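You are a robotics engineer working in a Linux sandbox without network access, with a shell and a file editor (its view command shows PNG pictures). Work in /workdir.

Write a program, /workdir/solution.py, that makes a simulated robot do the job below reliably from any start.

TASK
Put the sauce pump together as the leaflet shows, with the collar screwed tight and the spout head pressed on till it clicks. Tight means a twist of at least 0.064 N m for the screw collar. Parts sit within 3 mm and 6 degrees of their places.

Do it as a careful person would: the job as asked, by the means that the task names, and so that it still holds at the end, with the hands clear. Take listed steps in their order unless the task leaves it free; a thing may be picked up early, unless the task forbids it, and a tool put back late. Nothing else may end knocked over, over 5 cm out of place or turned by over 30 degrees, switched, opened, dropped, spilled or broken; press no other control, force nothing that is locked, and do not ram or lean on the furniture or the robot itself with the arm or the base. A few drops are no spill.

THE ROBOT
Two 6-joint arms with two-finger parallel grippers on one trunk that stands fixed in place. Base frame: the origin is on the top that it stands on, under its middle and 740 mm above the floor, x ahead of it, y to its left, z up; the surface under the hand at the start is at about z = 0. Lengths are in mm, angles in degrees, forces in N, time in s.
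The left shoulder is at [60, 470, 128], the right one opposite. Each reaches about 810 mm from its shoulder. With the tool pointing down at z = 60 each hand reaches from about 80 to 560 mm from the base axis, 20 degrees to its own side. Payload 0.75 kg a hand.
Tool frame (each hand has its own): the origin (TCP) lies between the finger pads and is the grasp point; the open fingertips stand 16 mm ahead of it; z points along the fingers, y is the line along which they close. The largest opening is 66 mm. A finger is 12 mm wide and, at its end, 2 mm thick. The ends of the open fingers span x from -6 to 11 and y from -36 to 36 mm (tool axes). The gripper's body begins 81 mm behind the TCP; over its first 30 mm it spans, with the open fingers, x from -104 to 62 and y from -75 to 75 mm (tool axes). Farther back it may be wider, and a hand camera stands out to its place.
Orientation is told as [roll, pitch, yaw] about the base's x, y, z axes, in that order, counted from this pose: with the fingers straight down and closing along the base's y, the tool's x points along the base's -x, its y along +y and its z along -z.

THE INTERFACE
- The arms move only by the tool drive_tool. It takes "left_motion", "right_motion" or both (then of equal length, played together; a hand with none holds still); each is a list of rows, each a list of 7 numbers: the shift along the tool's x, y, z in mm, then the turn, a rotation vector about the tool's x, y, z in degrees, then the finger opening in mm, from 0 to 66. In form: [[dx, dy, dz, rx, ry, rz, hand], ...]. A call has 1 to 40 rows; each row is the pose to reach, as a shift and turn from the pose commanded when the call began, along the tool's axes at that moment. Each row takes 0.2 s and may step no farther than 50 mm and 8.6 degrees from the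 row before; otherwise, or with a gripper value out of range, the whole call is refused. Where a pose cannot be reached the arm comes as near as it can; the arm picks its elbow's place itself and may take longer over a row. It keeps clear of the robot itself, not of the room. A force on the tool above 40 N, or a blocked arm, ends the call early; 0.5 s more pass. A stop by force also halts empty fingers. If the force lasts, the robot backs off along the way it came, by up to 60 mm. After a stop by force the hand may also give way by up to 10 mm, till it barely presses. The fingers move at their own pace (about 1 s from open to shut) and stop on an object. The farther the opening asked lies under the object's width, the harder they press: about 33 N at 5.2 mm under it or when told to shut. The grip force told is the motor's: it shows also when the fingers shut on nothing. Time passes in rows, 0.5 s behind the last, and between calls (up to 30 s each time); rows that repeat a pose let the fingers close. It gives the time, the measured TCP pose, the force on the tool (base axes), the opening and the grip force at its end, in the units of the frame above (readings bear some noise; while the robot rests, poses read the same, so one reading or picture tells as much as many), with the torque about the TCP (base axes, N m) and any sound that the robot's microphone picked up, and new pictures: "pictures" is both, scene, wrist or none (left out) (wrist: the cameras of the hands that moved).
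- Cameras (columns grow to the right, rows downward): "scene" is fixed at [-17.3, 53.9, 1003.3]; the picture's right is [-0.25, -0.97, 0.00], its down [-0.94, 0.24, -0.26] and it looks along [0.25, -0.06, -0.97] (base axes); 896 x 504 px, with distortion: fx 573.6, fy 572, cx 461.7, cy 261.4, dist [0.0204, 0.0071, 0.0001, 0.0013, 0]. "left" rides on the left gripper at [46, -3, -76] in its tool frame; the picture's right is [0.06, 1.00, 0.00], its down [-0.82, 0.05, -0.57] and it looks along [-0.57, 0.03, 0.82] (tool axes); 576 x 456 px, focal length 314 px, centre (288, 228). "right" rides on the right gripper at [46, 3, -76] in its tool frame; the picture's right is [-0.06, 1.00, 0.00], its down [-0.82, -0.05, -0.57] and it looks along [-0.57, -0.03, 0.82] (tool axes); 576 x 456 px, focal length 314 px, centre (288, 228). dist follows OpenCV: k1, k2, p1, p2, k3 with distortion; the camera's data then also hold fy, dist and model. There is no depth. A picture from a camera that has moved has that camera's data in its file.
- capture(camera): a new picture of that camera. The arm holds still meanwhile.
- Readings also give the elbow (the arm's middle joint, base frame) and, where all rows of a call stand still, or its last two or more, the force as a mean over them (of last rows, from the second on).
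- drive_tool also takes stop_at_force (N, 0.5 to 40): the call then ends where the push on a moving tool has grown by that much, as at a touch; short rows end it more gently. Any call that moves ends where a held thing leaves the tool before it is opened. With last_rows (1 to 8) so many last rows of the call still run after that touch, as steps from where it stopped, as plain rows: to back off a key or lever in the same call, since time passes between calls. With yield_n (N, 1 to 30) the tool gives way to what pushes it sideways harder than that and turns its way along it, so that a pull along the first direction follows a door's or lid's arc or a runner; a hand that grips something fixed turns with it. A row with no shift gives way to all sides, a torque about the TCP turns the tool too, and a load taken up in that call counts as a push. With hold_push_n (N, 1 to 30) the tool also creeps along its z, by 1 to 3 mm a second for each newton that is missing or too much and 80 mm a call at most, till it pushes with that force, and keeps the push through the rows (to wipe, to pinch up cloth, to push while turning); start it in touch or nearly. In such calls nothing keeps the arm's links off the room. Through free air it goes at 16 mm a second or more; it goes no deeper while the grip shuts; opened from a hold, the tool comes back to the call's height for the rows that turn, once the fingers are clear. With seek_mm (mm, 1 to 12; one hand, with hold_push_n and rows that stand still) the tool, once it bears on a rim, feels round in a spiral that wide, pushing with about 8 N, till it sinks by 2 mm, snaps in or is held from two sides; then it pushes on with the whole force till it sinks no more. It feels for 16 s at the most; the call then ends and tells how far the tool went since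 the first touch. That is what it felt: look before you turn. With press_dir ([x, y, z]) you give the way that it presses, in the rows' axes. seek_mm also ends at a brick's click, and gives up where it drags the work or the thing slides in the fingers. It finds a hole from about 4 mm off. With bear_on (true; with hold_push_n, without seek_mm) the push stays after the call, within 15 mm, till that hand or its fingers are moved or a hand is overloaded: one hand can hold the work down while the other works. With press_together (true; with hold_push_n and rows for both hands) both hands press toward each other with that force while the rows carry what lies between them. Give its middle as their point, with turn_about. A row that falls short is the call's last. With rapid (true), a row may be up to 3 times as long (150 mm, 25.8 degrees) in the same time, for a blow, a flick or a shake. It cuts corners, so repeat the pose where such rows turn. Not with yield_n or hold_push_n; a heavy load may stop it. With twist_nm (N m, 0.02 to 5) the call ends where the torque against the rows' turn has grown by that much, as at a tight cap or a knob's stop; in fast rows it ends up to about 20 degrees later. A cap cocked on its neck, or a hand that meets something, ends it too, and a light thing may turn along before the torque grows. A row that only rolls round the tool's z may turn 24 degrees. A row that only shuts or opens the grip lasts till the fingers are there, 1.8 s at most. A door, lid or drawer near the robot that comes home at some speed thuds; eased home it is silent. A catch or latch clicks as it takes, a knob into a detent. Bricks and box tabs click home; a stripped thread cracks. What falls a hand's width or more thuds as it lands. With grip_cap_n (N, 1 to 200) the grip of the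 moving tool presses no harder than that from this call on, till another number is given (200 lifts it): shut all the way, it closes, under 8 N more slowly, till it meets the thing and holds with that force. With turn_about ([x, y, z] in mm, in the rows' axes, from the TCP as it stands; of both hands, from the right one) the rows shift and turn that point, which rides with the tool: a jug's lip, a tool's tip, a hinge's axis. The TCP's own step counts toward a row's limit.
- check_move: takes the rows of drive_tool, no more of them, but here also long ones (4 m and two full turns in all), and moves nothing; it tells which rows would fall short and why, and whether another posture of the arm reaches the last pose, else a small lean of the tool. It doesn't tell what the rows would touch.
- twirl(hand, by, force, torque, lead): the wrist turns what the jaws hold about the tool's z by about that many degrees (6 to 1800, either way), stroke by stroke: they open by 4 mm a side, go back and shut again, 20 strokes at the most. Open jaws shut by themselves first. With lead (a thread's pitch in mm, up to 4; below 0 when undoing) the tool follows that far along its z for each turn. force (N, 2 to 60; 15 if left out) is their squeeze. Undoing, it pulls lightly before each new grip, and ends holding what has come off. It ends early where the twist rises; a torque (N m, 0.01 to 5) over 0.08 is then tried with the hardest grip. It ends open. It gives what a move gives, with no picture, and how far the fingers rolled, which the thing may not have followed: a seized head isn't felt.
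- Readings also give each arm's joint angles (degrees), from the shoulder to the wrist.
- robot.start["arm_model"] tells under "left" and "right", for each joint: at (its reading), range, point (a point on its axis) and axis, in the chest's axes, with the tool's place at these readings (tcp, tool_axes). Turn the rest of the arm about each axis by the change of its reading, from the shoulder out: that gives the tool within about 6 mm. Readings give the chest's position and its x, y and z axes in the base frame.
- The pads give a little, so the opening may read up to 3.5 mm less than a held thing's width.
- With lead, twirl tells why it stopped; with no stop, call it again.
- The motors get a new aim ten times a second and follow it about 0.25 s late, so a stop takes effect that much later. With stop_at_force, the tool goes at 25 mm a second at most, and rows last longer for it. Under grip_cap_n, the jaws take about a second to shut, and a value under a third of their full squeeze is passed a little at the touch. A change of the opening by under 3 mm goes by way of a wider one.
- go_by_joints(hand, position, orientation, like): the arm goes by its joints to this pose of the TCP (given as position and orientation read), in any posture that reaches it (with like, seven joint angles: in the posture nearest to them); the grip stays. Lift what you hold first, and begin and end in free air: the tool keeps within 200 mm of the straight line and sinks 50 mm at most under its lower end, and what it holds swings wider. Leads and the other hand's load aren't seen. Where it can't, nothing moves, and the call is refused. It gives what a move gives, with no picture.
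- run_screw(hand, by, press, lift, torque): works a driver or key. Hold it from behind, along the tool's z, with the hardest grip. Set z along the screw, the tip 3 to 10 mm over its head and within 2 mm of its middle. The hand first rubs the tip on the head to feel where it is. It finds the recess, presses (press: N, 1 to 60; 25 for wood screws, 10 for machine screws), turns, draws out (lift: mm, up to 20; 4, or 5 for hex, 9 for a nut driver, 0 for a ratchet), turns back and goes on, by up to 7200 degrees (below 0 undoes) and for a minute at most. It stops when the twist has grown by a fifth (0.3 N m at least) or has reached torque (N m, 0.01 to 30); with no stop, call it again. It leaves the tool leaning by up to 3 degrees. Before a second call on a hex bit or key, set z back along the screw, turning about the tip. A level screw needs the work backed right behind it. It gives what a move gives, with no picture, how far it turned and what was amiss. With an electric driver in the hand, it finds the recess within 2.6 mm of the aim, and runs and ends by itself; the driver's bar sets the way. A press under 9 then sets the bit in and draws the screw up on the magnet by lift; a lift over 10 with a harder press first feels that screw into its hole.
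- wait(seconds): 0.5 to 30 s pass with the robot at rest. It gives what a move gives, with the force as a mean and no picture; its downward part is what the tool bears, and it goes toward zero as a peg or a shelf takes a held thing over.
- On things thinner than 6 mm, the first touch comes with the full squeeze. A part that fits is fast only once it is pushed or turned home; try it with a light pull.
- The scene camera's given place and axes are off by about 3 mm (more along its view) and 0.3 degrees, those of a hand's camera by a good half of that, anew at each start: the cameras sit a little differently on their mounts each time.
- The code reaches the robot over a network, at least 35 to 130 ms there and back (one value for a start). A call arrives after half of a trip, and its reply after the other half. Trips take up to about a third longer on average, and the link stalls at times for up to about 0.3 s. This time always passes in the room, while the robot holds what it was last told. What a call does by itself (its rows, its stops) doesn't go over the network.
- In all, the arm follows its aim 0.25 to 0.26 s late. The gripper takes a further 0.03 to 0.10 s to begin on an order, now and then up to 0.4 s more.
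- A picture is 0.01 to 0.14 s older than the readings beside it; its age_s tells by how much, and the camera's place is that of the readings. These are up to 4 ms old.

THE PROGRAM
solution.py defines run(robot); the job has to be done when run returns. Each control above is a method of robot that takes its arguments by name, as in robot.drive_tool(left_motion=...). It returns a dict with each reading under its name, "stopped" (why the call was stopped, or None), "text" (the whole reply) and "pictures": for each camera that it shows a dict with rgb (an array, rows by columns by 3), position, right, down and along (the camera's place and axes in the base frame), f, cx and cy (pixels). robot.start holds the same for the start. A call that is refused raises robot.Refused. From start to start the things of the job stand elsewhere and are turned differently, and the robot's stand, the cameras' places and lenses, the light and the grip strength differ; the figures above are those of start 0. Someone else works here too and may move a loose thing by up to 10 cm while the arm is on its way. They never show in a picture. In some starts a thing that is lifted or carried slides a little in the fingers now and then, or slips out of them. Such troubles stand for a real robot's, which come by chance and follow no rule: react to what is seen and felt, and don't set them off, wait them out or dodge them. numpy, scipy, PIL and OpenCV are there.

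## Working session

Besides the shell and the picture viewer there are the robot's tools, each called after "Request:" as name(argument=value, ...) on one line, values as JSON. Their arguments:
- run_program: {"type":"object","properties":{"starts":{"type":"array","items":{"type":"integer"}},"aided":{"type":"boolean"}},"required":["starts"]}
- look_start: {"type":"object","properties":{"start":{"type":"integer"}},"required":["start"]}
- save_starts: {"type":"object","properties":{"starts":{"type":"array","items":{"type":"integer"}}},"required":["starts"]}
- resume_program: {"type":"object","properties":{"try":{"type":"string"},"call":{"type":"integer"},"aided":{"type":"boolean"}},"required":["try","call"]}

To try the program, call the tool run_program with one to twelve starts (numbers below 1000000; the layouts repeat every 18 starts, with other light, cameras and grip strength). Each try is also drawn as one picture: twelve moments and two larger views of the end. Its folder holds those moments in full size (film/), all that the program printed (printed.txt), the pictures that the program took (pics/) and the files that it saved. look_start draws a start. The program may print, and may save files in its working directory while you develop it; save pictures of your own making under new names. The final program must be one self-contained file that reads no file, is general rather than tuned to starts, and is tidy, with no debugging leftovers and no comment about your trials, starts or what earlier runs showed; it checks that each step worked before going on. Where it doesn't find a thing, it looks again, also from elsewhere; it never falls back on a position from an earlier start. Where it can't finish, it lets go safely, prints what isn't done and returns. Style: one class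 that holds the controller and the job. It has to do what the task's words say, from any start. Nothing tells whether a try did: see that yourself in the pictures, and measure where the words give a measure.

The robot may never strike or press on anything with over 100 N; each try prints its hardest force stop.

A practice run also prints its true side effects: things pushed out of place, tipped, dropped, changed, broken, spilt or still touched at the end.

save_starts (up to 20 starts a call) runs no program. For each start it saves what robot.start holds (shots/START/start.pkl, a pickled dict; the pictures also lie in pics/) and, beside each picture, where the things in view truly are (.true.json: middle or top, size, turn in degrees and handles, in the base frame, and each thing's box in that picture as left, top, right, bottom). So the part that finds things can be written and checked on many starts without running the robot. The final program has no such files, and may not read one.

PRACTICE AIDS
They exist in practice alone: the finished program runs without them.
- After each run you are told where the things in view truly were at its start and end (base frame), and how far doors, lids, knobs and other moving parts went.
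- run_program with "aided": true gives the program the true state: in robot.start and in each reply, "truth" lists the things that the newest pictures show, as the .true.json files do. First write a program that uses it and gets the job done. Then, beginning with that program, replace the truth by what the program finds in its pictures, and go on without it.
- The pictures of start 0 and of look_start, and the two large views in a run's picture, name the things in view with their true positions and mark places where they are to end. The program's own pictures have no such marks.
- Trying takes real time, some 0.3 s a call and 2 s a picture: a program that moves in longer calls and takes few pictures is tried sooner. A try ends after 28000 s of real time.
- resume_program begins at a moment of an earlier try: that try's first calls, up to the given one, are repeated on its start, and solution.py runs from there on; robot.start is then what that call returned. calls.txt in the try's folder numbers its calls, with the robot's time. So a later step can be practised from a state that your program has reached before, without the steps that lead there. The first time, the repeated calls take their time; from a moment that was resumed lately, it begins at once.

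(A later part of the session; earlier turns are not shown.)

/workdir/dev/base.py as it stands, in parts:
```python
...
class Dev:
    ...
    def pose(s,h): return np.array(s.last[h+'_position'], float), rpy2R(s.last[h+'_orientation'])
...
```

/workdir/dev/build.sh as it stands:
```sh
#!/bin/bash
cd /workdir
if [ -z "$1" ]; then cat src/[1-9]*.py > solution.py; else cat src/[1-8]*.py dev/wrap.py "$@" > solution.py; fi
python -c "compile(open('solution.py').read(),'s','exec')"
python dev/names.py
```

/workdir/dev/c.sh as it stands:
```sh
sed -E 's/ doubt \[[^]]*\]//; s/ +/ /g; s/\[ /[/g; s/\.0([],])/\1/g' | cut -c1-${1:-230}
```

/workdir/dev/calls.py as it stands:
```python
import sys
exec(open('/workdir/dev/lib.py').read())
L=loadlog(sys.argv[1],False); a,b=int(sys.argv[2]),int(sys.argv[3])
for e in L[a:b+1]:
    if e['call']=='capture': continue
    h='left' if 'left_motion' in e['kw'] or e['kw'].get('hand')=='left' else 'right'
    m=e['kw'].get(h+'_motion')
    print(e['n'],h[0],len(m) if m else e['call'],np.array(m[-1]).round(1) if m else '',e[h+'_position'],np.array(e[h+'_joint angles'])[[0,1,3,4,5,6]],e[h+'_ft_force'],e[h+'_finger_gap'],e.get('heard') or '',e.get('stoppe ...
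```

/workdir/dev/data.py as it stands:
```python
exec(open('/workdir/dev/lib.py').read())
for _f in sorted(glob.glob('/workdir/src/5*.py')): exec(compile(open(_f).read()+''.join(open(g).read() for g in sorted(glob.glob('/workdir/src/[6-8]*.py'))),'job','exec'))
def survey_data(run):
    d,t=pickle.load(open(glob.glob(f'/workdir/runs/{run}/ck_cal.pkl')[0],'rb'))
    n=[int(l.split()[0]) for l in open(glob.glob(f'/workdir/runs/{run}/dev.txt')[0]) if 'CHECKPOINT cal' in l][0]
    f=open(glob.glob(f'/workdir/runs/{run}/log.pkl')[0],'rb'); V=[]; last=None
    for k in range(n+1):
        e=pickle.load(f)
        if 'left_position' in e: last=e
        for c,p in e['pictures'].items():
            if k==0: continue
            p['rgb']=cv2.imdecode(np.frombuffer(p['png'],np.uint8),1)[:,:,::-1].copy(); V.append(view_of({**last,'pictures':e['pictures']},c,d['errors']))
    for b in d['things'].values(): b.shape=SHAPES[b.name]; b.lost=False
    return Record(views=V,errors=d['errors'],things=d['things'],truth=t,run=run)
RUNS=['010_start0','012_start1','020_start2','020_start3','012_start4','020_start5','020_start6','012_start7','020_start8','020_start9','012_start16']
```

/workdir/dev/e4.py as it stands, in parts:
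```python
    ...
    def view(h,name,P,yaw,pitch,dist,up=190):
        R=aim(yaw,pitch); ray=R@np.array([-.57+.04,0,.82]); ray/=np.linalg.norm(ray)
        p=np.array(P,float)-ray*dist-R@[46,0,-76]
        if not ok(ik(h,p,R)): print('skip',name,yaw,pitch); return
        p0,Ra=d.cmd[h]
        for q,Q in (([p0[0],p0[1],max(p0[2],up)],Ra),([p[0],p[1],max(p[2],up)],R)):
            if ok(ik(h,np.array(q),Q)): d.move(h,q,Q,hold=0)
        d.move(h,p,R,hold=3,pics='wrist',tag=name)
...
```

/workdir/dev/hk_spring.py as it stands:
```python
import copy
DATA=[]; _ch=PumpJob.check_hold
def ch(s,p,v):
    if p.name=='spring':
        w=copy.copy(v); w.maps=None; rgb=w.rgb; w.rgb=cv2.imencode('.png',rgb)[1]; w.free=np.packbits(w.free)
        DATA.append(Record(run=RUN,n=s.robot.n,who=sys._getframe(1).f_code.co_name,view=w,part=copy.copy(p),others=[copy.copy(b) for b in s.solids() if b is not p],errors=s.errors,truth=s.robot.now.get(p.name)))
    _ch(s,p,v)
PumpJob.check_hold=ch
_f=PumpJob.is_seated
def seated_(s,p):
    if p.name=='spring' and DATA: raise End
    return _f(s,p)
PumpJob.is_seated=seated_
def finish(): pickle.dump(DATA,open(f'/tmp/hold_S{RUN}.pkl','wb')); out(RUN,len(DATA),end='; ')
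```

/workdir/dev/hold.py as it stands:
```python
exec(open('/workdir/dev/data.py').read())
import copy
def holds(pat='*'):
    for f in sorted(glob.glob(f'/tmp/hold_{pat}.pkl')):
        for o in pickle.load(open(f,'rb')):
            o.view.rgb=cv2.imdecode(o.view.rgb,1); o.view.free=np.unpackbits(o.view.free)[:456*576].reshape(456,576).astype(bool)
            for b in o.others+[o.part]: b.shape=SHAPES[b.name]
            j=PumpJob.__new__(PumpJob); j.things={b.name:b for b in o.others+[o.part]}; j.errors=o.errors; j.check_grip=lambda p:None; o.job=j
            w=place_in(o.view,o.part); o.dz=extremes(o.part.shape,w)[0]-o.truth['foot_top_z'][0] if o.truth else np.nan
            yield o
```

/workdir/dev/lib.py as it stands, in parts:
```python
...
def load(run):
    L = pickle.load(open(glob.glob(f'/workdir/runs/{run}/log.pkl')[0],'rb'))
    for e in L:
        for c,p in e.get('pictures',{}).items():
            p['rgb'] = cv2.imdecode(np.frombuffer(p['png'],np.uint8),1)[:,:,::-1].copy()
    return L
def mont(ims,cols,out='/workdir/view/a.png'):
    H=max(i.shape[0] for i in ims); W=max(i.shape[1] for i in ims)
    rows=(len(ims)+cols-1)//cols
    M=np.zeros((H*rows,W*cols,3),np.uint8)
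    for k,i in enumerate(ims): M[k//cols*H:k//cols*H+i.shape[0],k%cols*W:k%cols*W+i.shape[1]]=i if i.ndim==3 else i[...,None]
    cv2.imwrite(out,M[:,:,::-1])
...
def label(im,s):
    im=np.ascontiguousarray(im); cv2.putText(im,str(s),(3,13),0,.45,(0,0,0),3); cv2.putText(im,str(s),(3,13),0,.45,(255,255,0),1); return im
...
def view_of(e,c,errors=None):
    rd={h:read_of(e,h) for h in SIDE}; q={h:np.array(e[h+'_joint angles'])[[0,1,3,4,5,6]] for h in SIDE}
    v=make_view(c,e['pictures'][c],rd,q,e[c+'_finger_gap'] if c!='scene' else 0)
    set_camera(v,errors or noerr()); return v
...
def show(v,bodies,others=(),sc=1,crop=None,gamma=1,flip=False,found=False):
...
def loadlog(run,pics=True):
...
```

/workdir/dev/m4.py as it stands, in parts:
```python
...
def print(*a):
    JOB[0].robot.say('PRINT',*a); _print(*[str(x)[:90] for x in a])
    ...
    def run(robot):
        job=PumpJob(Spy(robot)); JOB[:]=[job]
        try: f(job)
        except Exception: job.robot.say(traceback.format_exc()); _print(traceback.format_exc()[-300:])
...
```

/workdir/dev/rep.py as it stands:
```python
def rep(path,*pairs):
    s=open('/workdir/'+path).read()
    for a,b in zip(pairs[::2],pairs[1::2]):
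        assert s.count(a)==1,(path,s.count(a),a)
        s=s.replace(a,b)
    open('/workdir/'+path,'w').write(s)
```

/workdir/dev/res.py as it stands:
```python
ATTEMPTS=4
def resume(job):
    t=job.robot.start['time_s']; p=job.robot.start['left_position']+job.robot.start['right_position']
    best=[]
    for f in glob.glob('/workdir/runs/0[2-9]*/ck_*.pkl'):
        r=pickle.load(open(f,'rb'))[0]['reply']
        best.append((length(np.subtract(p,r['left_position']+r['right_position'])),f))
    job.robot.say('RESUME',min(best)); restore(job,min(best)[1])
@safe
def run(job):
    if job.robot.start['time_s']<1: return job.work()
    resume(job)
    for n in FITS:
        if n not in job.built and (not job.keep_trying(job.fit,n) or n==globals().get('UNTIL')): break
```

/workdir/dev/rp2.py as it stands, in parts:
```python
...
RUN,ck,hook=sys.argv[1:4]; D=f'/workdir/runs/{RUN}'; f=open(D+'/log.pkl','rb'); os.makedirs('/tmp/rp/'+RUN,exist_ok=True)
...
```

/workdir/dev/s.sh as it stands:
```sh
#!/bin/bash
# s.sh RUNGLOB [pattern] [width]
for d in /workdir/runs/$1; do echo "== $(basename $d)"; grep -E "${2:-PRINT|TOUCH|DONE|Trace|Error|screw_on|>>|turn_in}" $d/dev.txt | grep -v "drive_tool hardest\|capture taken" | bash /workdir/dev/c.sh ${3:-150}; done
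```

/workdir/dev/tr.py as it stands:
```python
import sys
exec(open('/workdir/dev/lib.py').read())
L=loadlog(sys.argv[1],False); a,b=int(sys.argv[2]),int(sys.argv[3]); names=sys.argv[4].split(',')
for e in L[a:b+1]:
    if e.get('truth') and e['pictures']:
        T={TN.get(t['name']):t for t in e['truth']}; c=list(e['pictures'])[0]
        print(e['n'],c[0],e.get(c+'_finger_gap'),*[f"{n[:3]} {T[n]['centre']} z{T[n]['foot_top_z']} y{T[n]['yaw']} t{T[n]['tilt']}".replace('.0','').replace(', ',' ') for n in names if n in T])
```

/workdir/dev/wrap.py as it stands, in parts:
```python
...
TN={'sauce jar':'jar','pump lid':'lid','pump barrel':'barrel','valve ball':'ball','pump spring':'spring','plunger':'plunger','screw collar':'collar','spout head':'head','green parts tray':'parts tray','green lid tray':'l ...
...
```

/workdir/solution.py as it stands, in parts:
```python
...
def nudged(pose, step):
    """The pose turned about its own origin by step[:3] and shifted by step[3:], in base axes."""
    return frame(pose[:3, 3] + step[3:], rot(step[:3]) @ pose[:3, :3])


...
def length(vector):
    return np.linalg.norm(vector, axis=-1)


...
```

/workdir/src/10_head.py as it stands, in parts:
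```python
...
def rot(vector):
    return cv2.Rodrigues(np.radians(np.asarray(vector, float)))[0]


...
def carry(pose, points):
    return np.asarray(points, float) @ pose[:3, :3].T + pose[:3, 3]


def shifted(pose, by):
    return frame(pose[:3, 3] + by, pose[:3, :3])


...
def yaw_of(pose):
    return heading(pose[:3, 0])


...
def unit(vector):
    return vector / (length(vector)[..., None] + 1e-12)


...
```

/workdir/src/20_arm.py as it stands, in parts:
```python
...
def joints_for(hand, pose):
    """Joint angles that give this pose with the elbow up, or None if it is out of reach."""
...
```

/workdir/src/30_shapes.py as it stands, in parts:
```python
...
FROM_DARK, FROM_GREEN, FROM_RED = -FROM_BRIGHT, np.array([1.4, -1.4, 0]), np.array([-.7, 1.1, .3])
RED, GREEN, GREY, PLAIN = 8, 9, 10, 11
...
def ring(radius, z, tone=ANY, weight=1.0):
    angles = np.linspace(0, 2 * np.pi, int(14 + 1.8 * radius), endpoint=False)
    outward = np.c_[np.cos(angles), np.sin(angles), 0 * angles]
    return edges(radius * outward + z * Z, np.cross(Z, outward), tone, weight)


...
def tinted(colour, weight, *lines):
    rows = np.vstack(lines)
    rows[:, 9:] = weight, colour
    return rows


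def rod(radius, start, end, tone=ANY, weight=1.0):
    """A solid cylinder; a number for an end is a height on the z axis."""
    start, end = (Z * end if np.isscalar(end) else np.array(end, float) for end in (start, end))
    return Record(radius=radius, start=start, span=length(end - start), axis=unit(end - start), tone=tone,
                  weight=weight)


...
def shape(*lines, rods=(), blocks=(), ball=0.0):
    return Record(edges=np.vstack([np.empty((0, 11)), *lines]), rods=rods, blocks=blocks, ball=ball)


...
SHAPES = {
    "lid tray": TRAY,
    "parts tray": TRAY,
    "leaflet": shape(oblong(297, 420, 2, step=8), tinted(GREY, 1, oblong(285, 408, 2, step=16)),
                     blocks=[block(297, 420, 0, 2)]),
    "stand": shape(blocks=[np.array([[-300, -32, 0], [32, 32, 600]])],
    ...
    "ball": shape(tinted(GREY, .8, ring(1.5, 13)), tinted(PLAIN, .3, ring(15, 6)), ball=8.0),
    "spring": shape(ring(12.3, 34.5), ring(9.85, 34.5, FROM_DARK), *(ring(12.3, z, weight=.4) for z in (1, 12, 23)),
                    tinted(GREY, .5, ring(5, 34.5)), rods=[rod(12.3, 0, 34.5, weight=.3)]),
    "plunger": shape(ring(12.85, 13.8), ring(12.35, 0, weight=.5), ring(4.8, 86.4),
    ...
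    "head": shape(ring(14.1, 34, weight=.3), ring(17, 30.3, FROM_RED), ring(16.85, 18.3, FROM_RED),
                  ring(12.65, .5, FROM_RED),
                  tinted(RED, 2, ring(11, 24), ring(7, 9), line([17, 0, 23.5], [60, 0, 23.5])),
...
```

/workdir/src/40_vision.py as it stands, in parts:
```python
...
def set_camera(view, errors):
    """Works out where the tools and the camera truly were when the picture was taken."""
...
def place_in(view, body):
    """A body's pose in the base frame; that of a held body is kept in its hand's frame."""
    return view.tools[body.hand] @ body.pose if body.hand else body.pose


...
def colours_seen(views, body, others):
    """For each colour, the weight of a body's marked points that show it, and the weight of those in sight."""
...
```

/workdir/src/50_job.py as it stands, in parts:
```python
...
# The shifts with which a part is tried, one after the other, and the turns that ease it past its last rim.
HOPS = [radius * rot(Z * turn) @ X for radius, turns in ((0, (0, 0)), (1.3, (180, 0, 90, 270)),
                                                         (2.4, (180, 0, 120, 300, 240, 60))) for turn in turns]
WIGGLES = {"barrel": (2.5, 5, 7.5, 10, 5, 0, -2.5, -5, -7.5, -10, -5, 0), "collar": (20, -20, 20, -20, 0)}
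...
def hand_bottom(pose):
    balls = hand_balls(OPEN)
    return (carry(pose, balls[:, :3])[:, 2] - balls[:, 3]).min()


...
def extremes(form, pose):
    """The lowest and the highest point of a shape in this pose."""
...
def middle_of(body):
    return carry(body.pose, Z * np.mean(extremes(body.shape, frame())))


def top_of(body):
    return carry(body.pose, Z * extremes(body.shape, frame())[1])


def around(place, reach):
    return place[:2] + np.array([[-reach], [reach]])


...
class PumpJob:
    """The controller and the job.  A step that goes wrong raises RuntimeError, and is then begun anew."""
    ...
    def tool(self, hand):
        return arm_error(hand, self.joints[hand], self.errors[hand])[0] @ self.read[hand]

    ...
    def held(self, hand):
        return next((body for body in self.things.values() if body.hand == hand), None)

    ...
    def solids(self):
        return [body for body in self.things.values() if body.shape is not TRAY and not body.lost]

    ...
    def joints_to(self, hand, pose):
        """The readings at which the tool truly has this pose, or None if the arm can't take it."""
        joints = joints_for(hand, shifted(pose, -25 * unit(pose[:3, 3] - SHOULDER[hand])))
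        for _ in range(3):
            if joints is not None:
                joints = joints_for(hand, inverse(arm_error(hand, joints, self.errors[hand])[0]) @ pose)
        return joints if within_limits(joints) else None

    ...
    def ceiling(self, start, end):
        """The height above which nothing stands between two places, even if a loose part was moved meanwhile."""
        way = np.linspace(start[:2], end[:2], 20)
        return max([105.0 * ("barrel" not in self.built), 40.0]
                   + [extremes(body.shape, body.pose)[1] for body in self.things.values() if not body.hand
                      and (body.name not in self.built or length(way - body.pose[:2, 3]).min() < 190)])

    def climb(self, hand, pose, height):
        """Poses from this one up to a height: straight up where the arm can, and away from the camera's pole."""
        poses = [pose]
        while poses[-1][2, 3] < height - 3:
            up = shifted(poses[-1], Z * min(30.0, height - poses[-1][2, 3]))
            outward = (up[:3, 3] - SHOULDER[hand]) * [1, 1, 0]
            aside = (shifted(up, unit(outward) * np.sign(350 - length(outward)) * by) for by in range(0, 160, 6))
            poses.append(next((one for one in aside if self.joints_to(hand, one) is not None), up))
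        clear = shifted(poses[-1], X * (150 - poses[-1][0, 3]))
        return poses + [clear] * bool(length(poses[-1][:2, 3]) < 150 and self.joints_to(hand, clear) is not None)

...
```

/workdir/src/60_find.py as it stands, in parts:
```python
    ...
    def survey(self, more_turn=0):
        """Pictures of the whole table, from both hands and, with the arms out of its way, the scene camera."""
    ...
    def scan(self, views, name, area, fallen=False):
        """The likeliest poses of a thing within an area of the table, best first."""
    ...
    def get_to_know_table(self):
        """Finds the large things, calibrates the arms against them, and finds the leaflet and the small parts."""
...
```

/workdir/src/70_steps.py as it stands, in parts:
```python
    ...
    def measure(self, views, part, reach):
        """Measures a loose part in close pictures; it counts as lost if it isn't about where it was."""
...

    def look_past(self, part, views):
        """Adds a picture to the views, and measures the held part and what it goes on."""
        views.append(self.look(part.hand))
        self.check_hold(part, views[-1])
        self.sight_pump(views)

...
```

```bash
cd /workdir; cat > /tmp/u.py <<'E'
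exec(open('/workdir/dev/data.py').read())
import types
f_=open('/workdir/runs/028_start13/log.pkl','rb')
class End(BaseException): pass
def nxt():
    e=pickle.load(f_)
    for p in e['pictures'].values(): p['rgb']=cv2.imdecode(np.frombuffer(p.pop('png'),np.uint8),1)[:,:,::-1].copy()
    return e
class R:
    class Refused(Exception): pass
    start=nxt()
    def __getattr__(s,n): return lambda **kw: nxt()
job=PumpJob(R()); V=job.survey(0)
job.survey=lambda *a: V
def stop(*a): raise End
job.find=stop
try: job.get_to_know_table()
except End: pass
last=None; W=[]
for k in range(5):
    e=nxt()
    if e['pictures']: W.append(view_of(e,list(e['pictures'])[0],job.errors))
for v in V+W: v.maps=None
for b in job.things.values(): b.shape=None
pickle.dump((V,W,job.errors,job.things),open('/tmp/u13.pkl','wb'))
E
export OMP_NUM_THREADS=1; python /tmp/u.py; cat > /tmp/u2.py <<'E'
exec(open('/workdir/dev/data.py').read())
V,W,err,things=pickle.load(open('/tmp/u13.pkl','rb'))
job=PumpJob.__new__(PumpJob); job.errors=err; job.things=things; job.fixtures={}; job.vain_places=[]
for b in things.values(): b.shape=SHAPES[b.name]
for vs in (V,W):
    b=job.scan(vs,'head',around(np.array([256,-283]),31),False)[0]; print(len(vs),b.match,b.seen,b.pose[:3,3],np.divide(*colours_seen(vs,b,job.solids())))
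mont([show(v,bs,crop=(b.pose[:3,3],220),sc=2,flip=True) for v in W[:2] for bs in ([],[b])],4)
E
python /tmp/u2.py
```

```text
19 0.5339518670982668 954.2900133018787 [ 256.1  -283.17   34.66] [1. 1. 1. 1.]
2 0.5255702350018256 285.5111721312352 [ 256.24 -283.26   34.07] [1. 1. 1. 1.]
```

View /workdir/view/a.png

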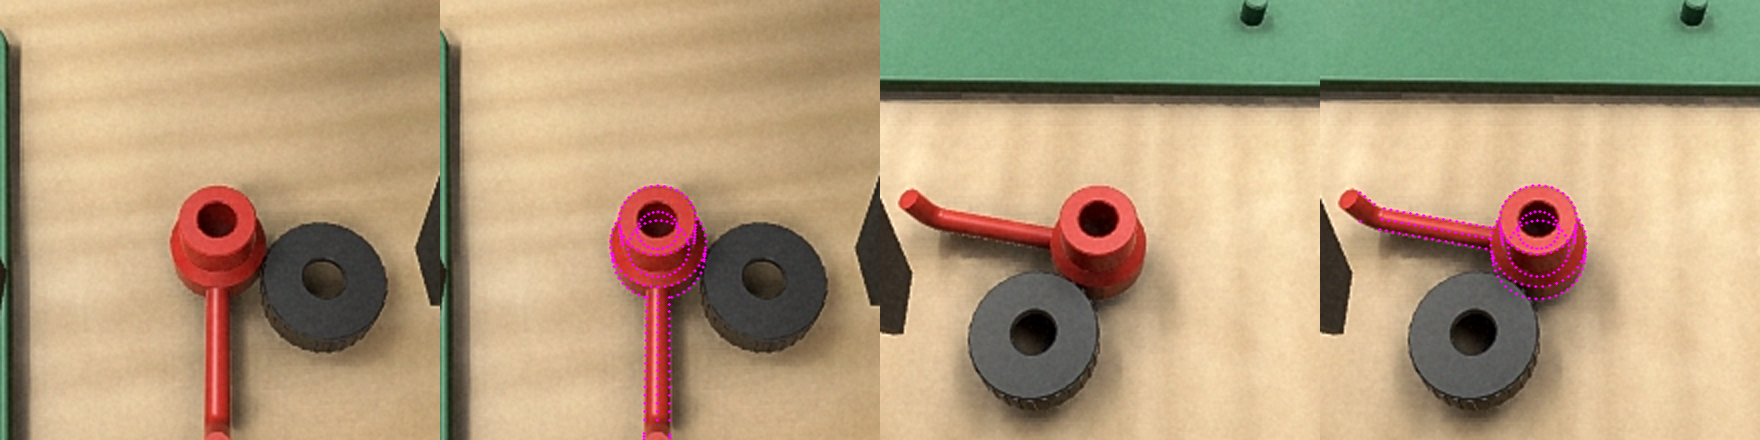

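```bash
cd /workdir; python - <<'E'
exec(open('/workdir/dev/rep.py').read())
rep('src/30_shapes.py','ring(12.65, .5, FROM_RED),','ring(12.65, .5, FROM_RED), ring(6.3, .5, FROM_DARK),')
E
OMP_NUM_THREADS=1 python /tmp/u2.py; dev/build.sh dev/m4.py dev/res.py
```

```text
19 0.5572981098142514 1125.7984768526676 [ 256.09 -283.1    34.44] [1. 1. 1. 1.]
2 0.5481820214029011 335.5465872552842 [ 256.21 -283.27   34.2 ] [1. 1. 1. 1.]
```

Request:
run_program(starts=[13,11], aided=true)

```text
start 13: the program ran to its end; ended at 1282 s after 677 calls; force stops 0; side effects: none; picture: runs/029_start13/film.png
truly, at the start (base frame, mm): sauce jar middle [237.0, 98.0, 43.0], turned -96.0 degrees; pump lid middle [246.0, 338.0, 19.0], turned 0.0 degrees; pump barrel middle [374.0, 28.0, 51.0], turned -120.0 degrees; valve ball middle [87.0, -164.0, 8.0], turned 30.0 degrees; pump spring middle [310.0, -52.0, 22.0], turned 176.0 degrees; plunger middle [385.0, 192.0, 43.0], turned 80.0 degrees; screw collar middle [230.0, -313.0, 9.0], turned -161.0 degrees; spout head middle [224.0, -275.0, 17.0], turned 80.0 degrees; sauce pump leaflet middle [549.0, 120.0, 133.0], turned -89.0 degrees; green parts tray middle [250.0, -120.0, 8.0], turned -90.0 degrees; green lid tray middle [246.0, 338.0, 5.0], turned -90.0 degrees; glass cloth middle [528.0, -256.0, 27.0], its own corners [[490.0, -300.0, 1.0], [498.0, -385.0, 6.0], [562.0, -285.0, 1.0], [472.0, -140.0, 11.0]], 17% lying open
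truly, at the end (base frame, mm): sauce jar middle [237.0, 98.0, 43.0], turned -96.0 degrees; pump lid middle [237.0, 97.0, 92.0], turned 83.0 degrees; pump barrel middle [237.0, 97.0, 75.0], turned 170.0 degrees; plunger middle [237.0, 97.0, 131.0], turned 38.0 degrees; screw collar middle [237.0, 97.0, 122.0], turned 76.0 degrees; spout head middle [225.0, -276.0, 17.0], turned 80.0 degrees; teal t-shirt middle [332.0, 583.0, 44.0], its own corners (two of the hem, then the upper outer ends) [[238.0, 575.0, 3.0], [342.0, 601.0, 2.0], [251.0, 454.0, 12.0], [263.0, 642.0, 1.0]], the middle of its top edge [442.0, 551.0, 5.0], 12% lying open; green lid tray middle [246.0, 338.0, 5.0], turned -90.0 degrees; detergent capsule middle [71.0, -722.0, 296.0], turned 180.0 degrees; glass cloth middle [528.0, -256.0, 27.0], its own corners [[490.0, -300.0, 1.0], [498.0, -385.0, 6.0], [562.0, -285.0, 1.0], [472.0, -140.0, 11.0]], 17% lying open; box of nitrile gloves middle [430.0, -800.0, 241.0], turned 90.0 degrees; green parts tray middle [250.0, -120.0, 8.0], turned -90.0 degrees; sauce pump leaflet middle [549.0, 120.0, 133.0], turned -89.0 degrees
Setback: stopped in row 6 (left hand): the held thing left the tool; the commanded pose is
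Setback: a pose was out of reach.
Setback: a pose was out of reach.
Setback: a pose was out of reach.
Setback: a pose was out of reach.
Not fitted: head

start 11: the program ran to its end; ended at 971 s after 535 calls; force stops 0; side effects: none; picture: runs/029_start11/film.png
truly, at the start (base frame, mm): sauce jar middle [191.0, 65.0, 43.0], turned -87.0 degrees; pump lid middle [220.0, 286.0, 19.0], turned 4.0 degrees; pump barrel middle [347.0, -239.0, 51.0], turned -32.0 degrees; valve ball middle [263.0, -146.0, 12.0], turned -179.0 degrees; pump spring middle [75.0, -284.0, 18.0], turned 3.0 degrees; plunger middle [196.0, -71.0, 43.0], turned 178.0 degrees; screw collar middle [166.0, -180.0, 13.0], turned 74.0 degrees; spout head middle [279.0, -339.0, 17.0], turned 28.0 degrees; teal t-shirt middle [282.0, 533.0, 44.0], its own corners (two of the hem, then the upper outer ends) [[188.0, 525.0, 3.0], [292.0, 551.0, 2.0], [201.0, 404.0, 12.0], [213.0, 592.0, 1.0]], the middle of its top edge [392.0, 501.0, 5.0], 12% lying open; glass cloth middle [477.0, -307.0, 27.0], its own corners [[439.0, -350.0, 1.0], [448.0, -436.0, 6.0], [512.0, -335.0, 1.0], [422.0, -190.0, 11.0]], 17% lying open; green lid tray middle [220.0, 286.0, 5.0], turned -86.0 degrees; green parts tray middle [200.0, -170.0, 8.0], turned -90.0 degrees; box of nitrile gloves middle [380.0, -850.0, 241.0], turned 90.0 degrees
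truly, at the end (base frame, mm): sauce jar middle [193.0, 63.0, 43.0], turned -89.0 degrees; pump lid middle [193.0, 62.0, 92.0], turned -90.0 degrees; pump barrel middle [193.0, 62.0, 75.0], turned -3.0 degrees; plunger middle [193.0, 62.0, 131.0], turned -162.0 degrees; screw collar middle [193.0, 62.0, 122.0], turned -19.0 degrees; spout head middle [166.0, 62.0, 176.0], turned -90.0 degrees; teal t-shirt middle [282.0, 533.0, 44.0], its own corners (two of the hem, then the upper outer ends) [[188.0, 525.0, 3.0], [292.0, 551.0, 2.0], [201.0, 404.0, 12.0], [213.0, 592.0, 1.0]], the middle of its top edge [392.0, 501.0, 5.0], 12% lying open; green lid tray middle [220.0, 286.0, 5.0], turned -86.0 degrees; glass cloth middle [477.0, -307.0, 27.0], its own corners [[439.0, -350.0, 1.0], [448.0, -436.0, 6.0], [512.0, -335.0, 1.0], [422.0, -190.0, 11.0]], 17% lying open; green parts tray middle [200.0, -170.0, 8.0], turned -90.0 degrees; box of nitrile gloves middle [380.0, -850.0, 241.0], turned 90.0 degrees; detergent capsule middle [21.0, -772.0, 296.0], turned 180.0 degrees
The pump is put together.
```

```bash
cd /workdir; dev/s.sh '029*' 'PRINT|TOUCH|wiggle|CHECKPOINT collar' 150; n=$(grep "CHECKPOINT collar" runs/029_start13/dev.txt | cut -d' ' -f1); awk -v n=$n '$1>=n' runs/029_start13/dev.txt | grep -v "sight_pump\|is_seated" | bash dev/c.sh 170 | head -24
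```

```text
== 029_start11
464 CHECKPOINT collar
535 PRINT The pump is put together.
== 029_start13
55 PRINT Setback: stopped in row 6 (left hand): the held thing left the tool; the commanded pose is now the measured one.
267 ease spring TOUCH h73.8 off [0.1 0.3] [0.5 0.2] last [-1. 0.5] Fz 2 2 3 3 3 3 4 10
278 ease spring TOUCH h73.7 off [-0.2 0.6] [0.5 0.5] last [-0.1 1.1] Fz 2 2 3 3 3 3 8
291 ease spring TOUCH h73.5 off [-0. 1.1] [0.4 0.5] last [0.4 1.3] Fz 3 4 3 3 3 3 3 6 6
303 ease spring TOUCH h73.7 off [0.3 0.9] [0.2 0.1] last [0.1 0.9] Fz 3 3 3 3 3 1 4 8
316 ease spring TOUCH h73.8 off [-0.5 0.1] [0.3 0.1] last [-0.1 -0. ] Fz 3 2 3 3 3 2 6
328 ease spring TOUCH h73.0 off [-0. 0.5] [0.8 0.1] last [-2. 0.6] Fz 3 3 4 3 4 3 1 3 9
568 CHECKPOINT collar
580 PRINT Setback: a pose was out of reach.
608 PRINT Setback: a pose was out of reach.
637 PRINT Setback: a pose was out of reach.
663 PRINT Setback: a pose was out of reach.
677 PRINT Not fitted: head
568 DONE collar:[237, 97, 122] z[113, 130] yaw76.0 tilt0 
568 CHECKPOINT collar
568 plan head none t0.0
568 plan head none t0.0
568 plan head right 21.5 22 [30. 25. 109. 19. 90. 17.] [256. -283. 33.] t1.4
571 measure head by [-0. 0. 0.2 -0. -0.2 1. ] m0.54 s168 at [256.3 -283.6 34. ] yaw170 tilt180.0 head:[224, -275, 17] z[0, 33] yaw80.0 tilt180
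574 measure head by [0. 0. 0. -0. -0. 1.2] m0.55 s166 at [256.3 -283.6 34.2] yaw170 tilt179.9 head:[224, -275, 17] z[0, 33] yaw80.0 tilt180
577 measure head by [-0. 0. -0. -0. -0.1 1.4] m0.55 s165 at [256.3 -283.8 34.5] yaw170 tilt179.9 head:[224, -275, 17] z[0, 33] yaw80.0 tilt180
578 pinch head gap 24.3
580 check_hold head by [0.9 1.1 -0.5 0.3 -0.1 -0.6] m0.65 s110 at [255.3 -278.8 64.4] yaw171 tilt178.4 in [7.3 -0.1 3.9] head:[222, -271, 46] z[29, 62] yaw81.0 tilt180
580 meeting (np.float64(9.949963648870703), array([300., 0., 300.]), array([63., -3., 103., 13., 13., -49.]), array([48., 3., 83., 42., 59., -46.])) t27.8
580 PRINT Setback: a pose was out of reach.
586 check_hold head by [-0.2 0.4 -0.1 0. 0. -0.2] m0.60 s110 at [257.2 -284.2 49.1] yaw170 tilt179.6 in [7.3 -0.1 3.7] head:[225, -276, 30] z[12, 48] yaw80.0 tilt178
593 ease head SET h1.1 off [-0.3 0.1] [0.4 0.6] last [-0.1 -0.4] Fz 2 2 2 2 3 4 13
597 measure head by [-0. 0. -0.2 1. -0.2 1. ] m0.55 s169 at [257.3 -283.5 34. ] yaw169 tilt179.9 head:[225, -275, 17] z[0, 33] yaw80.0 tilt180
597 plan head none t0.0
597 plan head none t0.0
597 plan head right 21.5 22 [30. 25. 108. 19. 90. 17.] [257. -284. 34.] t1.2
599 measure head by [-0. 0. 0. 0.1 -0.1 0.9] m0.54 s166 at [257.4 -283.7 33.9] yaw169 tilt179.8 head:[225, -275, 17] z[0, 33] yaw80.0 tilt180
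601 measure head by [-0. 0. -0.2 -0.1 0.1 1.2] m0.56 s165 at [257.3 -283.6 34.2] yaw169 tilt179.8 head:[225, -275, 17] z[0, 33] yaw80.0 tilt180
605 measure head by [-0. 0. 0.1 0.3 0.1 1.4] m0.55 s165 at [257.6 -283.5 34.4] yaw169 tilt179.8 head:[225, -275, 17] z[0, 33] yaw80.0 tilt180
606 pinch head gap 24.3
608 check_hold head by [-0.3 0.5 -0.4 0.2 -0.2 -0.5] m0.64 s111 at [256.6 -280. 66.2] yaw169 tilt178.5 in [7.3 -0.2 4.1] head:[224, -271, 48] z[31, 65] yaw79.0 tilt179
608 meeting (np.float64(9.810801437621922), array([300., 0., 300.]), array([63., -3., 103., 4., 12., -40.]), array([48., 3., 83., 42., 59., -46.])) t25.5
```

```bash
cd /workdir; cat > /tmp/hk.py <<'E'
_go=PumpJob.go_over
def go_(s,h,pose):
    try: _go(s,h,pose)
    except RuntimeError:
        here=s.tool(h); load=s.held(h)
        hang=[one[2,3]-min(hand_bottom(one),extremes(load.shape,one@load.pose)[0]) for one in (here,pose)]; c=s.ceiling(here[:3,3],pose[:3,3]); out(hang,c)
        for p in (here,pose):
            for q in s.climb(h,p,c+20+max(hang)): out(q[:3,3].round(),s.joints_to(h,q),joints_for(h,q).round())
        pickle.dump((s.things['head'].pose,pose),open('/tmp/meet.pkl','wb'))
        raise End
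PumpJob.go_over=go_
E
OMP_NUM_THREADS=1 python dev/rp2.py 029_start13 collar /tmp/hk.py 2>&1 | tail -22 | cut -c1-150; python dev/calls.py 029_start13 50 56 | cut -c1-150; awk '$1>=50 && $1<=100' runs/029_start13/dev.txt | grep "scan\|PRINT\|DONE" | bash dev/c.sh 170; python dev/tr.py 029_start13 255 345 spring,barrel | head -8
```

```text
[np.float64(30.899793401690484), np.float64(68.73873556829477)] 172.66321531658178
[ 263. -278.   62.] [ 30.62  21.   107.11  19.64  94.83  19.06] [ 30.  21. 107.  18.  94.  20.]
[ 263. -278.   92.] [ 30.63  17.71 105.47  19.82  99.51  20.64] [ 30.  18. 105.  18.  99.  22.]
[ 263. -278.  122.] [ 30.64  14.84 103.27  20.15 104.32  22.31] [ 30.  15. 103.  19. 104.  23.]
[ 263. -278.  152.] [ 30.65  12.43 100.51  20.64 109.22  24.1 ] [ 30.  13. 100.  19. 109.  25.]
[ 263. -278.  182.] [ 30.66  10.48  97.18  21.33 114.2   26.02] [ 30.  11.  97.  20. 114.  27.]
[ 263. -278.  212.] [ 30.67   9.03  93.26  22.26 119.23  28.13] [ 30.   9.  93.  21. 119.  29.]
[ 263. -278.  242.] None [ 30.   8.  88.  22. 124.  31.]
[ 263. -278.  261.] None [ 30.   8.  85.  23. 127.  33.]
[296.   0. 307.] [ 62.56  -2.69 102.58  12.7   13.25 -49.38] [ 62.  -3. 102.  14.  13. -50.]
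50 l 1 [ 0.  0.  0.  0.  0.  0. 66.] [247.7, 334.3, 56.2] [ 34.2 -14.  140.3   2.5  52.4  32. ] [-1.7, 2.3, 3.3] 66.1  
51 l 8 [-0.1 -0.1 -0.3  0.  -0.  -0.  66. ] [248.1, 333.8, 57.4] [ 34.3 -14.2 140.2   2.4  52.5  32. ] [1.1, -0.2, 2.5] 66.1  
52 l 4 [ 0.5  0.2 22.1  0.   0.  -0.1 66. ] [248.0, 333.5, 35.5] [ 34.5 -10.8 142.3   2.5  47.   32.1] [0.7, -0.5, 2.8] 66.1  
53 l 1 [ 0.  0.  0.  0.  0.  0. 66.] [247.8, 333.6, 35.4] [ 34.5 -10.8 142.3   2.5  47.   32.1] [1.0, -0.4, 3.6] 66.1  
54 l 1 [0. 0. 0. 0. 0. 0. 0.] [247.2, 333.1, 35.2] [ 34.4 -10.8 142.3   2.8  47.   31.8] [-2.8, 1.6, 6.7] 49.4  
55 l 6 [ -4.   -5.3 -39.9   1.3  -1.5   0.4   0. ] [247.4, 331.2, 68.6] [ 34.5 -16.1 139.4   2.9  54.4  31.9] [-0.3, 0.2, 0.2] 0.0  stopped in row 6 (
56 l 1 [-0.9  0.4 -1.7 -0.3 -0.3 -0.1  0. ] [247.9, 331.8, 68.9] [ 34.6 -16.1 139.4   2.4  54.4  32.4] [2.3, 0.0, -1.3] 0.0  
55 PRINT Setback: stopped in row 6 (left hand): the held thing left the tool; the commanded pose is now the measured one.
65 scan lid 3 t2 [253 334 19] y-0 t0 m0.73 s692 | lid:[246, 336, 19] z[4, 33] yaw0.0 tilt0
269 l 22.8 spr [234 99 153] z[135 171] y-162 t1 bar [235 97 75] z[24 126] y175 t0
280 l 22.8 spr [233 98 154] z[136 172] y-162 t0 bar [236 97 75] z[24 126] y175 t0
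293 l 22.8 spr [236 98 154] z[136 172] y-162 t0 bar [236 97 75] z[24 126] y175 t0
305 l 22.8 spr [234 99 153] z[135 171] y-162 t0 bar [236 97 75] z[24 126] y175 t0
318 l 22.8 spr [232 97 154] z[136 172] y-162 t0 bar [236 97 75] z[24 126] y175 t0
330 l 22.8 spr [236 99 153] z[134 171] y-162 t3 bar [236 98 75] z[24 126] y175 t0
```

```bash
cd /workdir; for r in 029_start13 027_start15 027_start12 027_start0; do grep -E "(measure|check_hold|pinch) spring" runs/$r/dev.txt | head -5 | bash dev/c.sh 175; done; ls runs/029_start13/ov | grep "measure_spring\|hold_spring" | head -5 | tr '\n' ' '; python - <<'E'
exec(open('/workdir/dev/lib.py').read())
ims=[]
for r in ['029_start13','027_start15','027_start12','027_start0','029_start11','028_start16']:
    f=sorted(glob.glob(f'/workdir/runs/{r}/ov/*measure_spring*'))[-1]; im=cv2.imread(f)[:,:,::-1]
    ims.append(label(cv2.resize(im[170:490,440:710][::-1,::-1],None,fx=1.05,fy=1.05),r+f[-26:-20]))
mont(ims,6)
E
```

```text
226 measure spring by [-0. -0. 0. -0. -1.1 0.1] m0.49 s98 at [316.1 -55.5 4.1] yaw0 tilt0.0 spring:[310, -52, 22] z[4, 40] yaw176.0 tilt0
228 measure spring by [-0. -0. 0. -0.2 -0.3 1.1] m0.51 s98 at [315.9 -55.9 5.1] yaw0 tilt0.0 spring:[310, -52, 22] z[4, 40] yaw176.0 tilt0
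243 measure spring by [-0. -0. -0. 0.7 -0.8 1.5] m0.46 s96 at [316.6 -56.6 5.5] yaw0 tilt0.0 spring:[310, -53, 22] z[4, 40] yaw175.0 tilt0
244 pinch spring gap 22.8
246 check_hold spring by [-0.6 -0.5 0.2 -0.1 0.4 -0.4] m0.47 s54 at [312.4 -57.5 33.2] yaw-0 tilt0.4 in [5.8 0.4 26.4] spring:[306, -54, 50] z[31, 68] yaw174.0 tilt0
255 measure spring by [-0. -0. 0. 0.5 -0.2 1.4] m0.51 s96 at [303. -86.6 5.4] yaw0 tilt0.0 spring:[303, -82, 22] z[4, 40] yaw-151.0 tilt0
258 measure spring by [-0. -0. 0. 0.2 -0.1 1.6] m0.52 s96 at [303.2 -86.6 5.6] yaw0 tilt0.0 spring:[303, -82, 22] z[4, 40] yaw-151.0 tilt0
273 measure spring by [-0. 0. -0. -0.4 0.7 0. ] m0.44 s95 at [302.8 -85.9 4. ] yaw0 tilt0.0 spring:[303, -83, 22] z[4, 40] yaw-151.0 tilt0
274 pinch spring gap 23.0
234 measure spring by [-0. -0. -0. 0.5 0.2 0.5] m0.51 s96 at [366.3 -95.8 0.5] yaw-0 tilt0.0 spring:[366, -95, 18] z[0, 36] yaw-166.0 tilt0
236 measure spring by [0. -0. 0. 0. 0.8 -0.1] m0.53 s96 at [366.4 -95. -0.1] yaw-0 tilt0.0 spring:[366, -95, 18] z[0, 36] yaw-166.0 tilt0
250 measure spring by [-0. -0. 0. 0.1 0.1 0.3] m0.50 s96 at [366.4 -94.9 0.3] yaw-0 tilt0.0 spring:[366, -95, 18] z[0, 36] yaw-165.0 tilt0
251 pinch spring gap 22.9
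201 measure spring by [0. 0. -0. -0.6 -1.9 0.2] m0.52 s98 at [246.6 -115.3 4.2] yaw-0 tilt0.0 spring:[249, -113, 22] z[4, 40] yaw57.0 tilt0
206 measure spring by [-0. 0. 0. 0.1 -0. 0.3] m0.47 s96 at [246.6 -115.3 4.3] yaw-0 tilt0.0 spring:[249, -113, 22] z[4, 40] yaw57.0 tilt0
223 measure spring by [0. 0. 0. 0.3 0.3 1.1] m0.48 s96 at [246.9 -114.9 5.1] yaw-0 tilt0.0 spring:[250, -113, 22] z[4, 40] yaw57.0 tilt0
224 pinch spring gap 22.8
0226_measure_springa.jpg 0228_measure_springa.jpg 0243_measure_springa.jpg 0246_check_hold_springa.jpg 0252_check_hold_springa.jpg 
```

View /workdir/view/a.png

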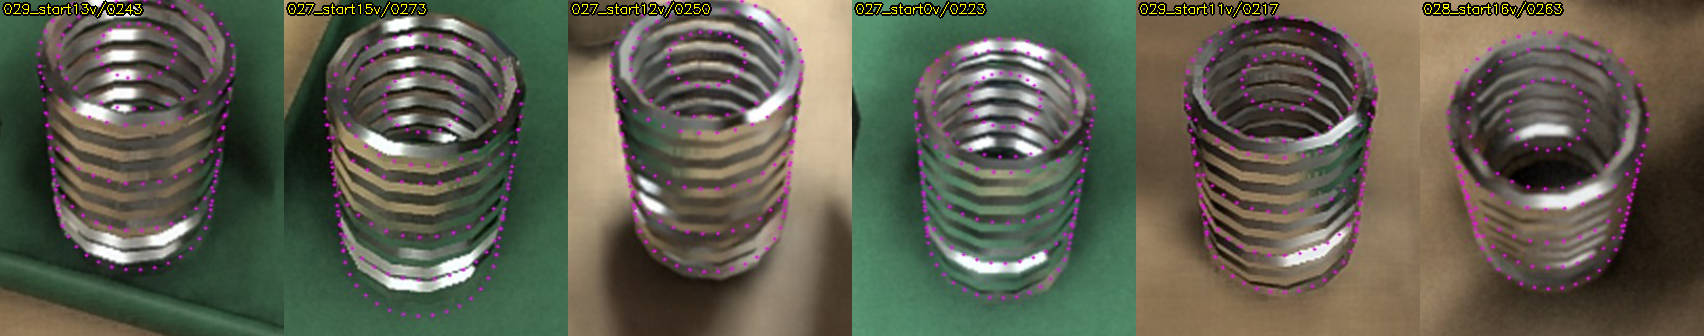

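```bash
cd /workdir; cat > dev/hk_sight.py <<'E'
import copy
DATA=[]; _ms=PumpJob.measure
def ms_(s,views,p,reach):
    if p.name=='spring':
        w=copy.copy(views[0]); w.maps=None; rgb=w.rgb; w.rgb=cv2.imencode('.png',rgb)[1]; w.free=np.packbits(w.free)
        DATA.append(Record(run=RUN,n=s.robot.n,who=reach,view=w,part=copy.copy(p),others=[copy.copy(b) for b in s.things.values() if b is not p],errors=s.errors,truth=s.robot.now.get(p.name)))
    _ms(s,views,p,reach)
PumpJob.measure=ms_
_lu=PumpJob.line_up
def lu_(s,p,t):
    if p.name=='spring': raise End
    return _lu(s,p,t)
PumpJob.line_up=lu_
def finish(): pickle.dump(DATA,open(f'/tmp/hold_M{RUN}.pkl','wb')); out(RUN,len(DATA),end='; ')
E
export OMP_NUM_THREADS=1; ls -d runs/028_start{6,12,16} runs/027_* runs/029_* runs/025_* | cut -d/ -f2 | xargs -P2 -I{} python dev/rp2.py {} ball dev/hk_sight.py 2>&1 | tail -1 | cut -c1-400
cat > /tmp/s2.py <<'E'
exec(open('/workdir/dev/hold.py').read())
core=lambda w: dict(rods=[rod(12.3,0,34.5,weight=w)])
G=tinted(GREY,.5,ring(5,34.5))
M={'old':SHAPES['spring'],
 'a':shape(ring(12.3,34.5),ring(9.85,34.5,FROM_DARK),ring(12.3,1),G,**core(.3)),
 'b':shape(ring(12.3,34.5),ring(12.3,1),G,**core(.5)),
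 'c':shape(ring(12.1,34.8),ring(12.1,1,weight=1.5),ring(9.85,34.5,FROM_DARK,.4),G,**core(.5))}
D=[o for o in holds('M*') if o.who==2]; ims=[]
for k,sh in M.items():
    SHAPES['spring']=sh; R=[]
    for o in D:
        if not hasattr(o,'p0'): o.p0=o.part.pose
        o.part.shape=sh; r=[]
        t=o.view.tools[o.view.name]; ax=unit(t[:3,0]*[1,1,0])
        for dx in (-1.5,0,1.5):
            o.part.pose=shifted(o.p0,dx*ax); o.view.jitter=np.zeros(6); set_camera(o.view,o.errors)
            try: o.job.measure([o.view],o.part,2)
            except RuntimeError: pass
            d=o.part.pose[:3,3]-o.p0[:3,3]; r.append((d@ax,d[2],o.part.match))
            if dx==0 and k==sys.argv[1]: ims.append(label(show(o.view,[o.part],crop=(middle_of(o.part),140),sc=1.3,flip=True),o.run[1:3]+o.run[9:]))
        R.append(r)
    R=np.array(R); print(k,'match %.2f'%R[:,1,2].mean(),'spread %.2f'%np.ptp(R[:,:,0],axis=1).mean(),'dx',R[:,1,0].round(1))
print([o.run[1:3]+o.run[9:] for o in D]); mont(ims,9)
E
python /tmp/s2.py c 2>&1 | sed 's/  */ /g' | tail -12
```

```text
027_start0 3; 027_start11 3; 027_start15 3; 027_start16 3; 027_start12 3; 027_start17 3; 027_start6 3; 027_start9 3; 028_start16 4; 028_start12 3; 028_start6 3; 029_start11 3; 029_start13 3; 
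old match 0.49 spread 0.40 dx [ 0.3 1.6 -0.2 0.7 -0.2 -0.5 1.3 -1.3 -2.2 -0.2 1.1 0.2 -0.9]
a match 0.50 spread 0.57 dx [-0.4 1.5 1.3 -2.3 -0.2 -0.6 0.9 -0.7 -0.6 -0.2 0.4 -0.7 -2.7]
b match 0.53 spread 1.02 dx [-0.9 1.5 1.2 -1.3 -0.1 -0.6 0.3 -2.3 -0.7 0.4 0.2 -1.5 -2.8]
c match 0.51 spread 0.44 dx [-0. 1.8 -0.5 -2.1 0.1 -0.1 0.8 -2. -0.5 0.3 0.8 -0.8 -2.5]
['270', '2711', '2712', '2715', '2716', '2717', '276', '279', '2812', '2816', '286', '2911', '2913']
```

View /workdir/view/a.png

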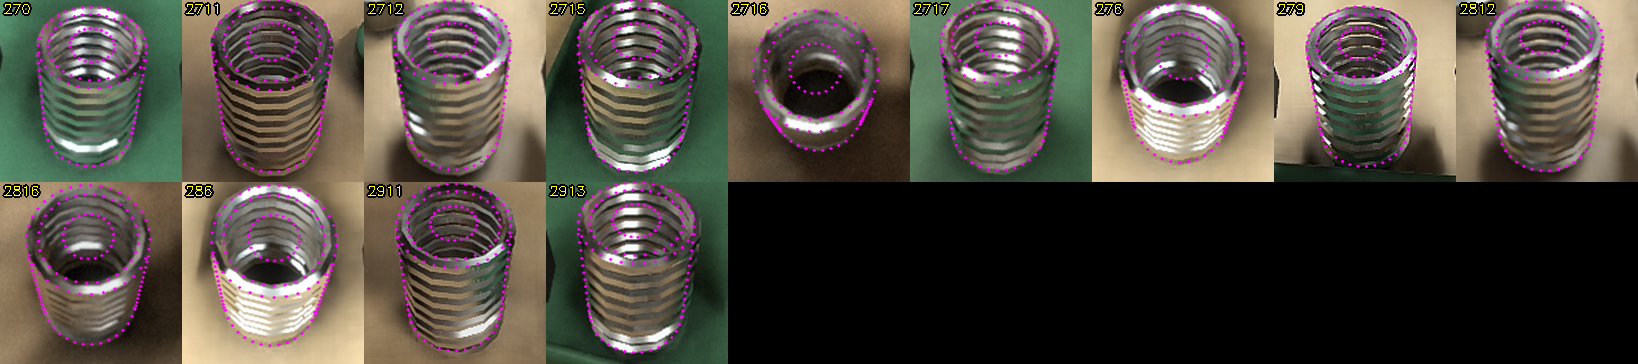

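```bash
cd /workdir; export OMP_NUM_THREADS=1; ls -d runs/029_* | cut -d/ -f2 | xargs -P2 -I{} python dev/rp2.py {} ball dev/hk_spring.py 2>&1 | tail -1 | cut -c1-100; cat > /tmp/s3.py <<'E'
exec(open('/workdir/dev/hold.py').read())
from collections import defaultdict
R=defaultdict(list); LG={}
for o in holds('S*'):
    if o.who!='look_past' or o.truth['tilt']>2: continue
    if o.run not in LG: LG={o.run:loadlog(o.run,False)}
    T={TN.get(t['name']):t for t in LG[o.run][o.n]['truth']}
    if 'barrel' not in T: continue
    w=place_in(o.view,o.part); bar=next(b for b in o.others if b.name=='barrel')
    est=carry(w,18*Z)-top_of(bar); true=np.subtract(T['spring']['centre'],T['barrel']['centre'])
    R[o.run].append((rot(-Z*yaw_of(o.view.tools[o.part.hand]))@(true-est))[:2])
for k,v in R.items(): print(k,len(v),np.mean(v[1:] or v,0).round(1),np.array(v)[:4,0].round(1))
E
python /tmp/s3.py
```

```text
029_start11 3; 029_start13 9; 
027_start0 2 [1.  0.2] [1.6 1. ]
027_start11 2 [1.7 0.1] [2.  1.7]
027_start12 2 [ 1.7 -0.1] [2.7 1.7]
027_start15 11 [-1.3 -0.2] [-4.4 -1.1 -1.4 -1.4]
027_start16 2 [ 0.2 -0.1] [0.5 0.2]
027_start17 2 [ 1.4 -0.6] [1.1 1.4]
027_start6 2 [-0.3 -0.7] [ 0.8 -0.3]
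027_start9 2 [-0.2  0.4] [ 0.1 -0.2]
028_start12 1 [ 2.6 -0.8] [2.6]
028_start16 2 [ 0.6 -0.2] [1.5 0.6]
028_start6 3 [ 0.6 -1. ] [0.4 0.4 0.7]
029_start11 2 [0.2 0.4] [1.2 0.2]
029_start13 7 [2.3 0.6] [2.5 2.9 1.5 2.7]
```

```bash
cd /workdir; for d in runs/027_* runs/029_* runs/028_*; do echo $d $(stat -c '%y' $d/solution.py $d/ck_cal.pkl $d/log.pkl 2>/dev/null | cut -c12-19); done; grep -ho " t[0-9.]*$" runs/029_start11/dev.txt | tr -d ' t' | paste -sd+ | bc; cat > /tmp/e4.py <<'E'
exec(open('/workdir/dev/rep.py').read())
rep('src/30_shapes.py','''shape(ring(12.3, 34.5), ring(9.85, 34.5, FROM_DARK), *(ring(12.3, z, weight=.4) for z in (1, 12, 23)),
                    tinted(GREY, .5, ring(5, 34.5)), rods=[rod(12.3, 0, 34.5, weight=.3)]),''',
'''shape(ring(12.1, 35.2), ring(9.85, 35, FROM_DARK, .4), ring(12.1, 1.2, weight=1.5),
                    tinted(GREY, .5, ring(5, 34.5)), rods=[rod(12.3, 0, 35, weight=.5)]),''')
rep('src/50_job.py','''((0, (0, 0)), (1.3, (180, 0, 90, 270)),
                                                         (2.4, (180, 0, 120, 300, 240, 60))) for turn in turns]''',
'''((0, (0, 0)), (1.3, (180, 0)), (2.5, (180, 0)), (1.3, (90, 270)),
                                                         (2.3, (120, 300, 240, 60))) for turn in turns]''',
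'''        """Poses from this one up to a height: straight up where the arm can, and away from the camera's pole."""
''','''        """Poses from this one up to a height: straight up where the arm can, else aside or with less lean."""
''',
'''            aside = (shifted(up, unit(outward) * np.sign(350 - length(outward)) * by) for by in range(0, 160, 6))
            poses.append(next((one for one in aside if self.joints_to(hand, one) is not None), up))
''','''            aside, righting = unit(outward) * np.sign(350 - length(outward)), np.cross(up[:3, 2], -Z)
            ways = (nudged(up, np.r_[righting * turn, aside * by]) for by in range(0, 160, 6) for turn in (0, 8, 16))
            poses.append(next((one for one in ways if self.joints_to(hand, one) is not None), up))
''')
E
python /tmp/e4.py
```

```text
runs/027_start0 17:13:11 17:18:11 17:40:47
runs/027_start11 17:13:12 17:18:12 17:52:44
runs/027_start12 17:12:47 17:17:43 17:40:51
runs/027_start15 17:13:10 17:18:44 17:48:21
runs/027_start16 17:13:10 17:18:47 17:48:39
runs/027_start17 17:12:47 17:18:35 17:51:32
runs/027_start6 17:12:45 17:17:31 17:46:01
runs/027_start9 17:12:47 17:18:05 17:44:47
runs/029_start11 19:20:11 19:24:26 19:51:18
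runs/029_start13 19:20:11 19:25:34 19:58:45
runs/028_start12 18:16:16 18:21:04 18:51:09
runs/028_start13 18:16:16 19:11:33
runs/028_start16 18:16:10 18:21:26 18:48:56
runs/028_start6 18:16:16 18:21:00 19:05:09bash: bc: command not found
```

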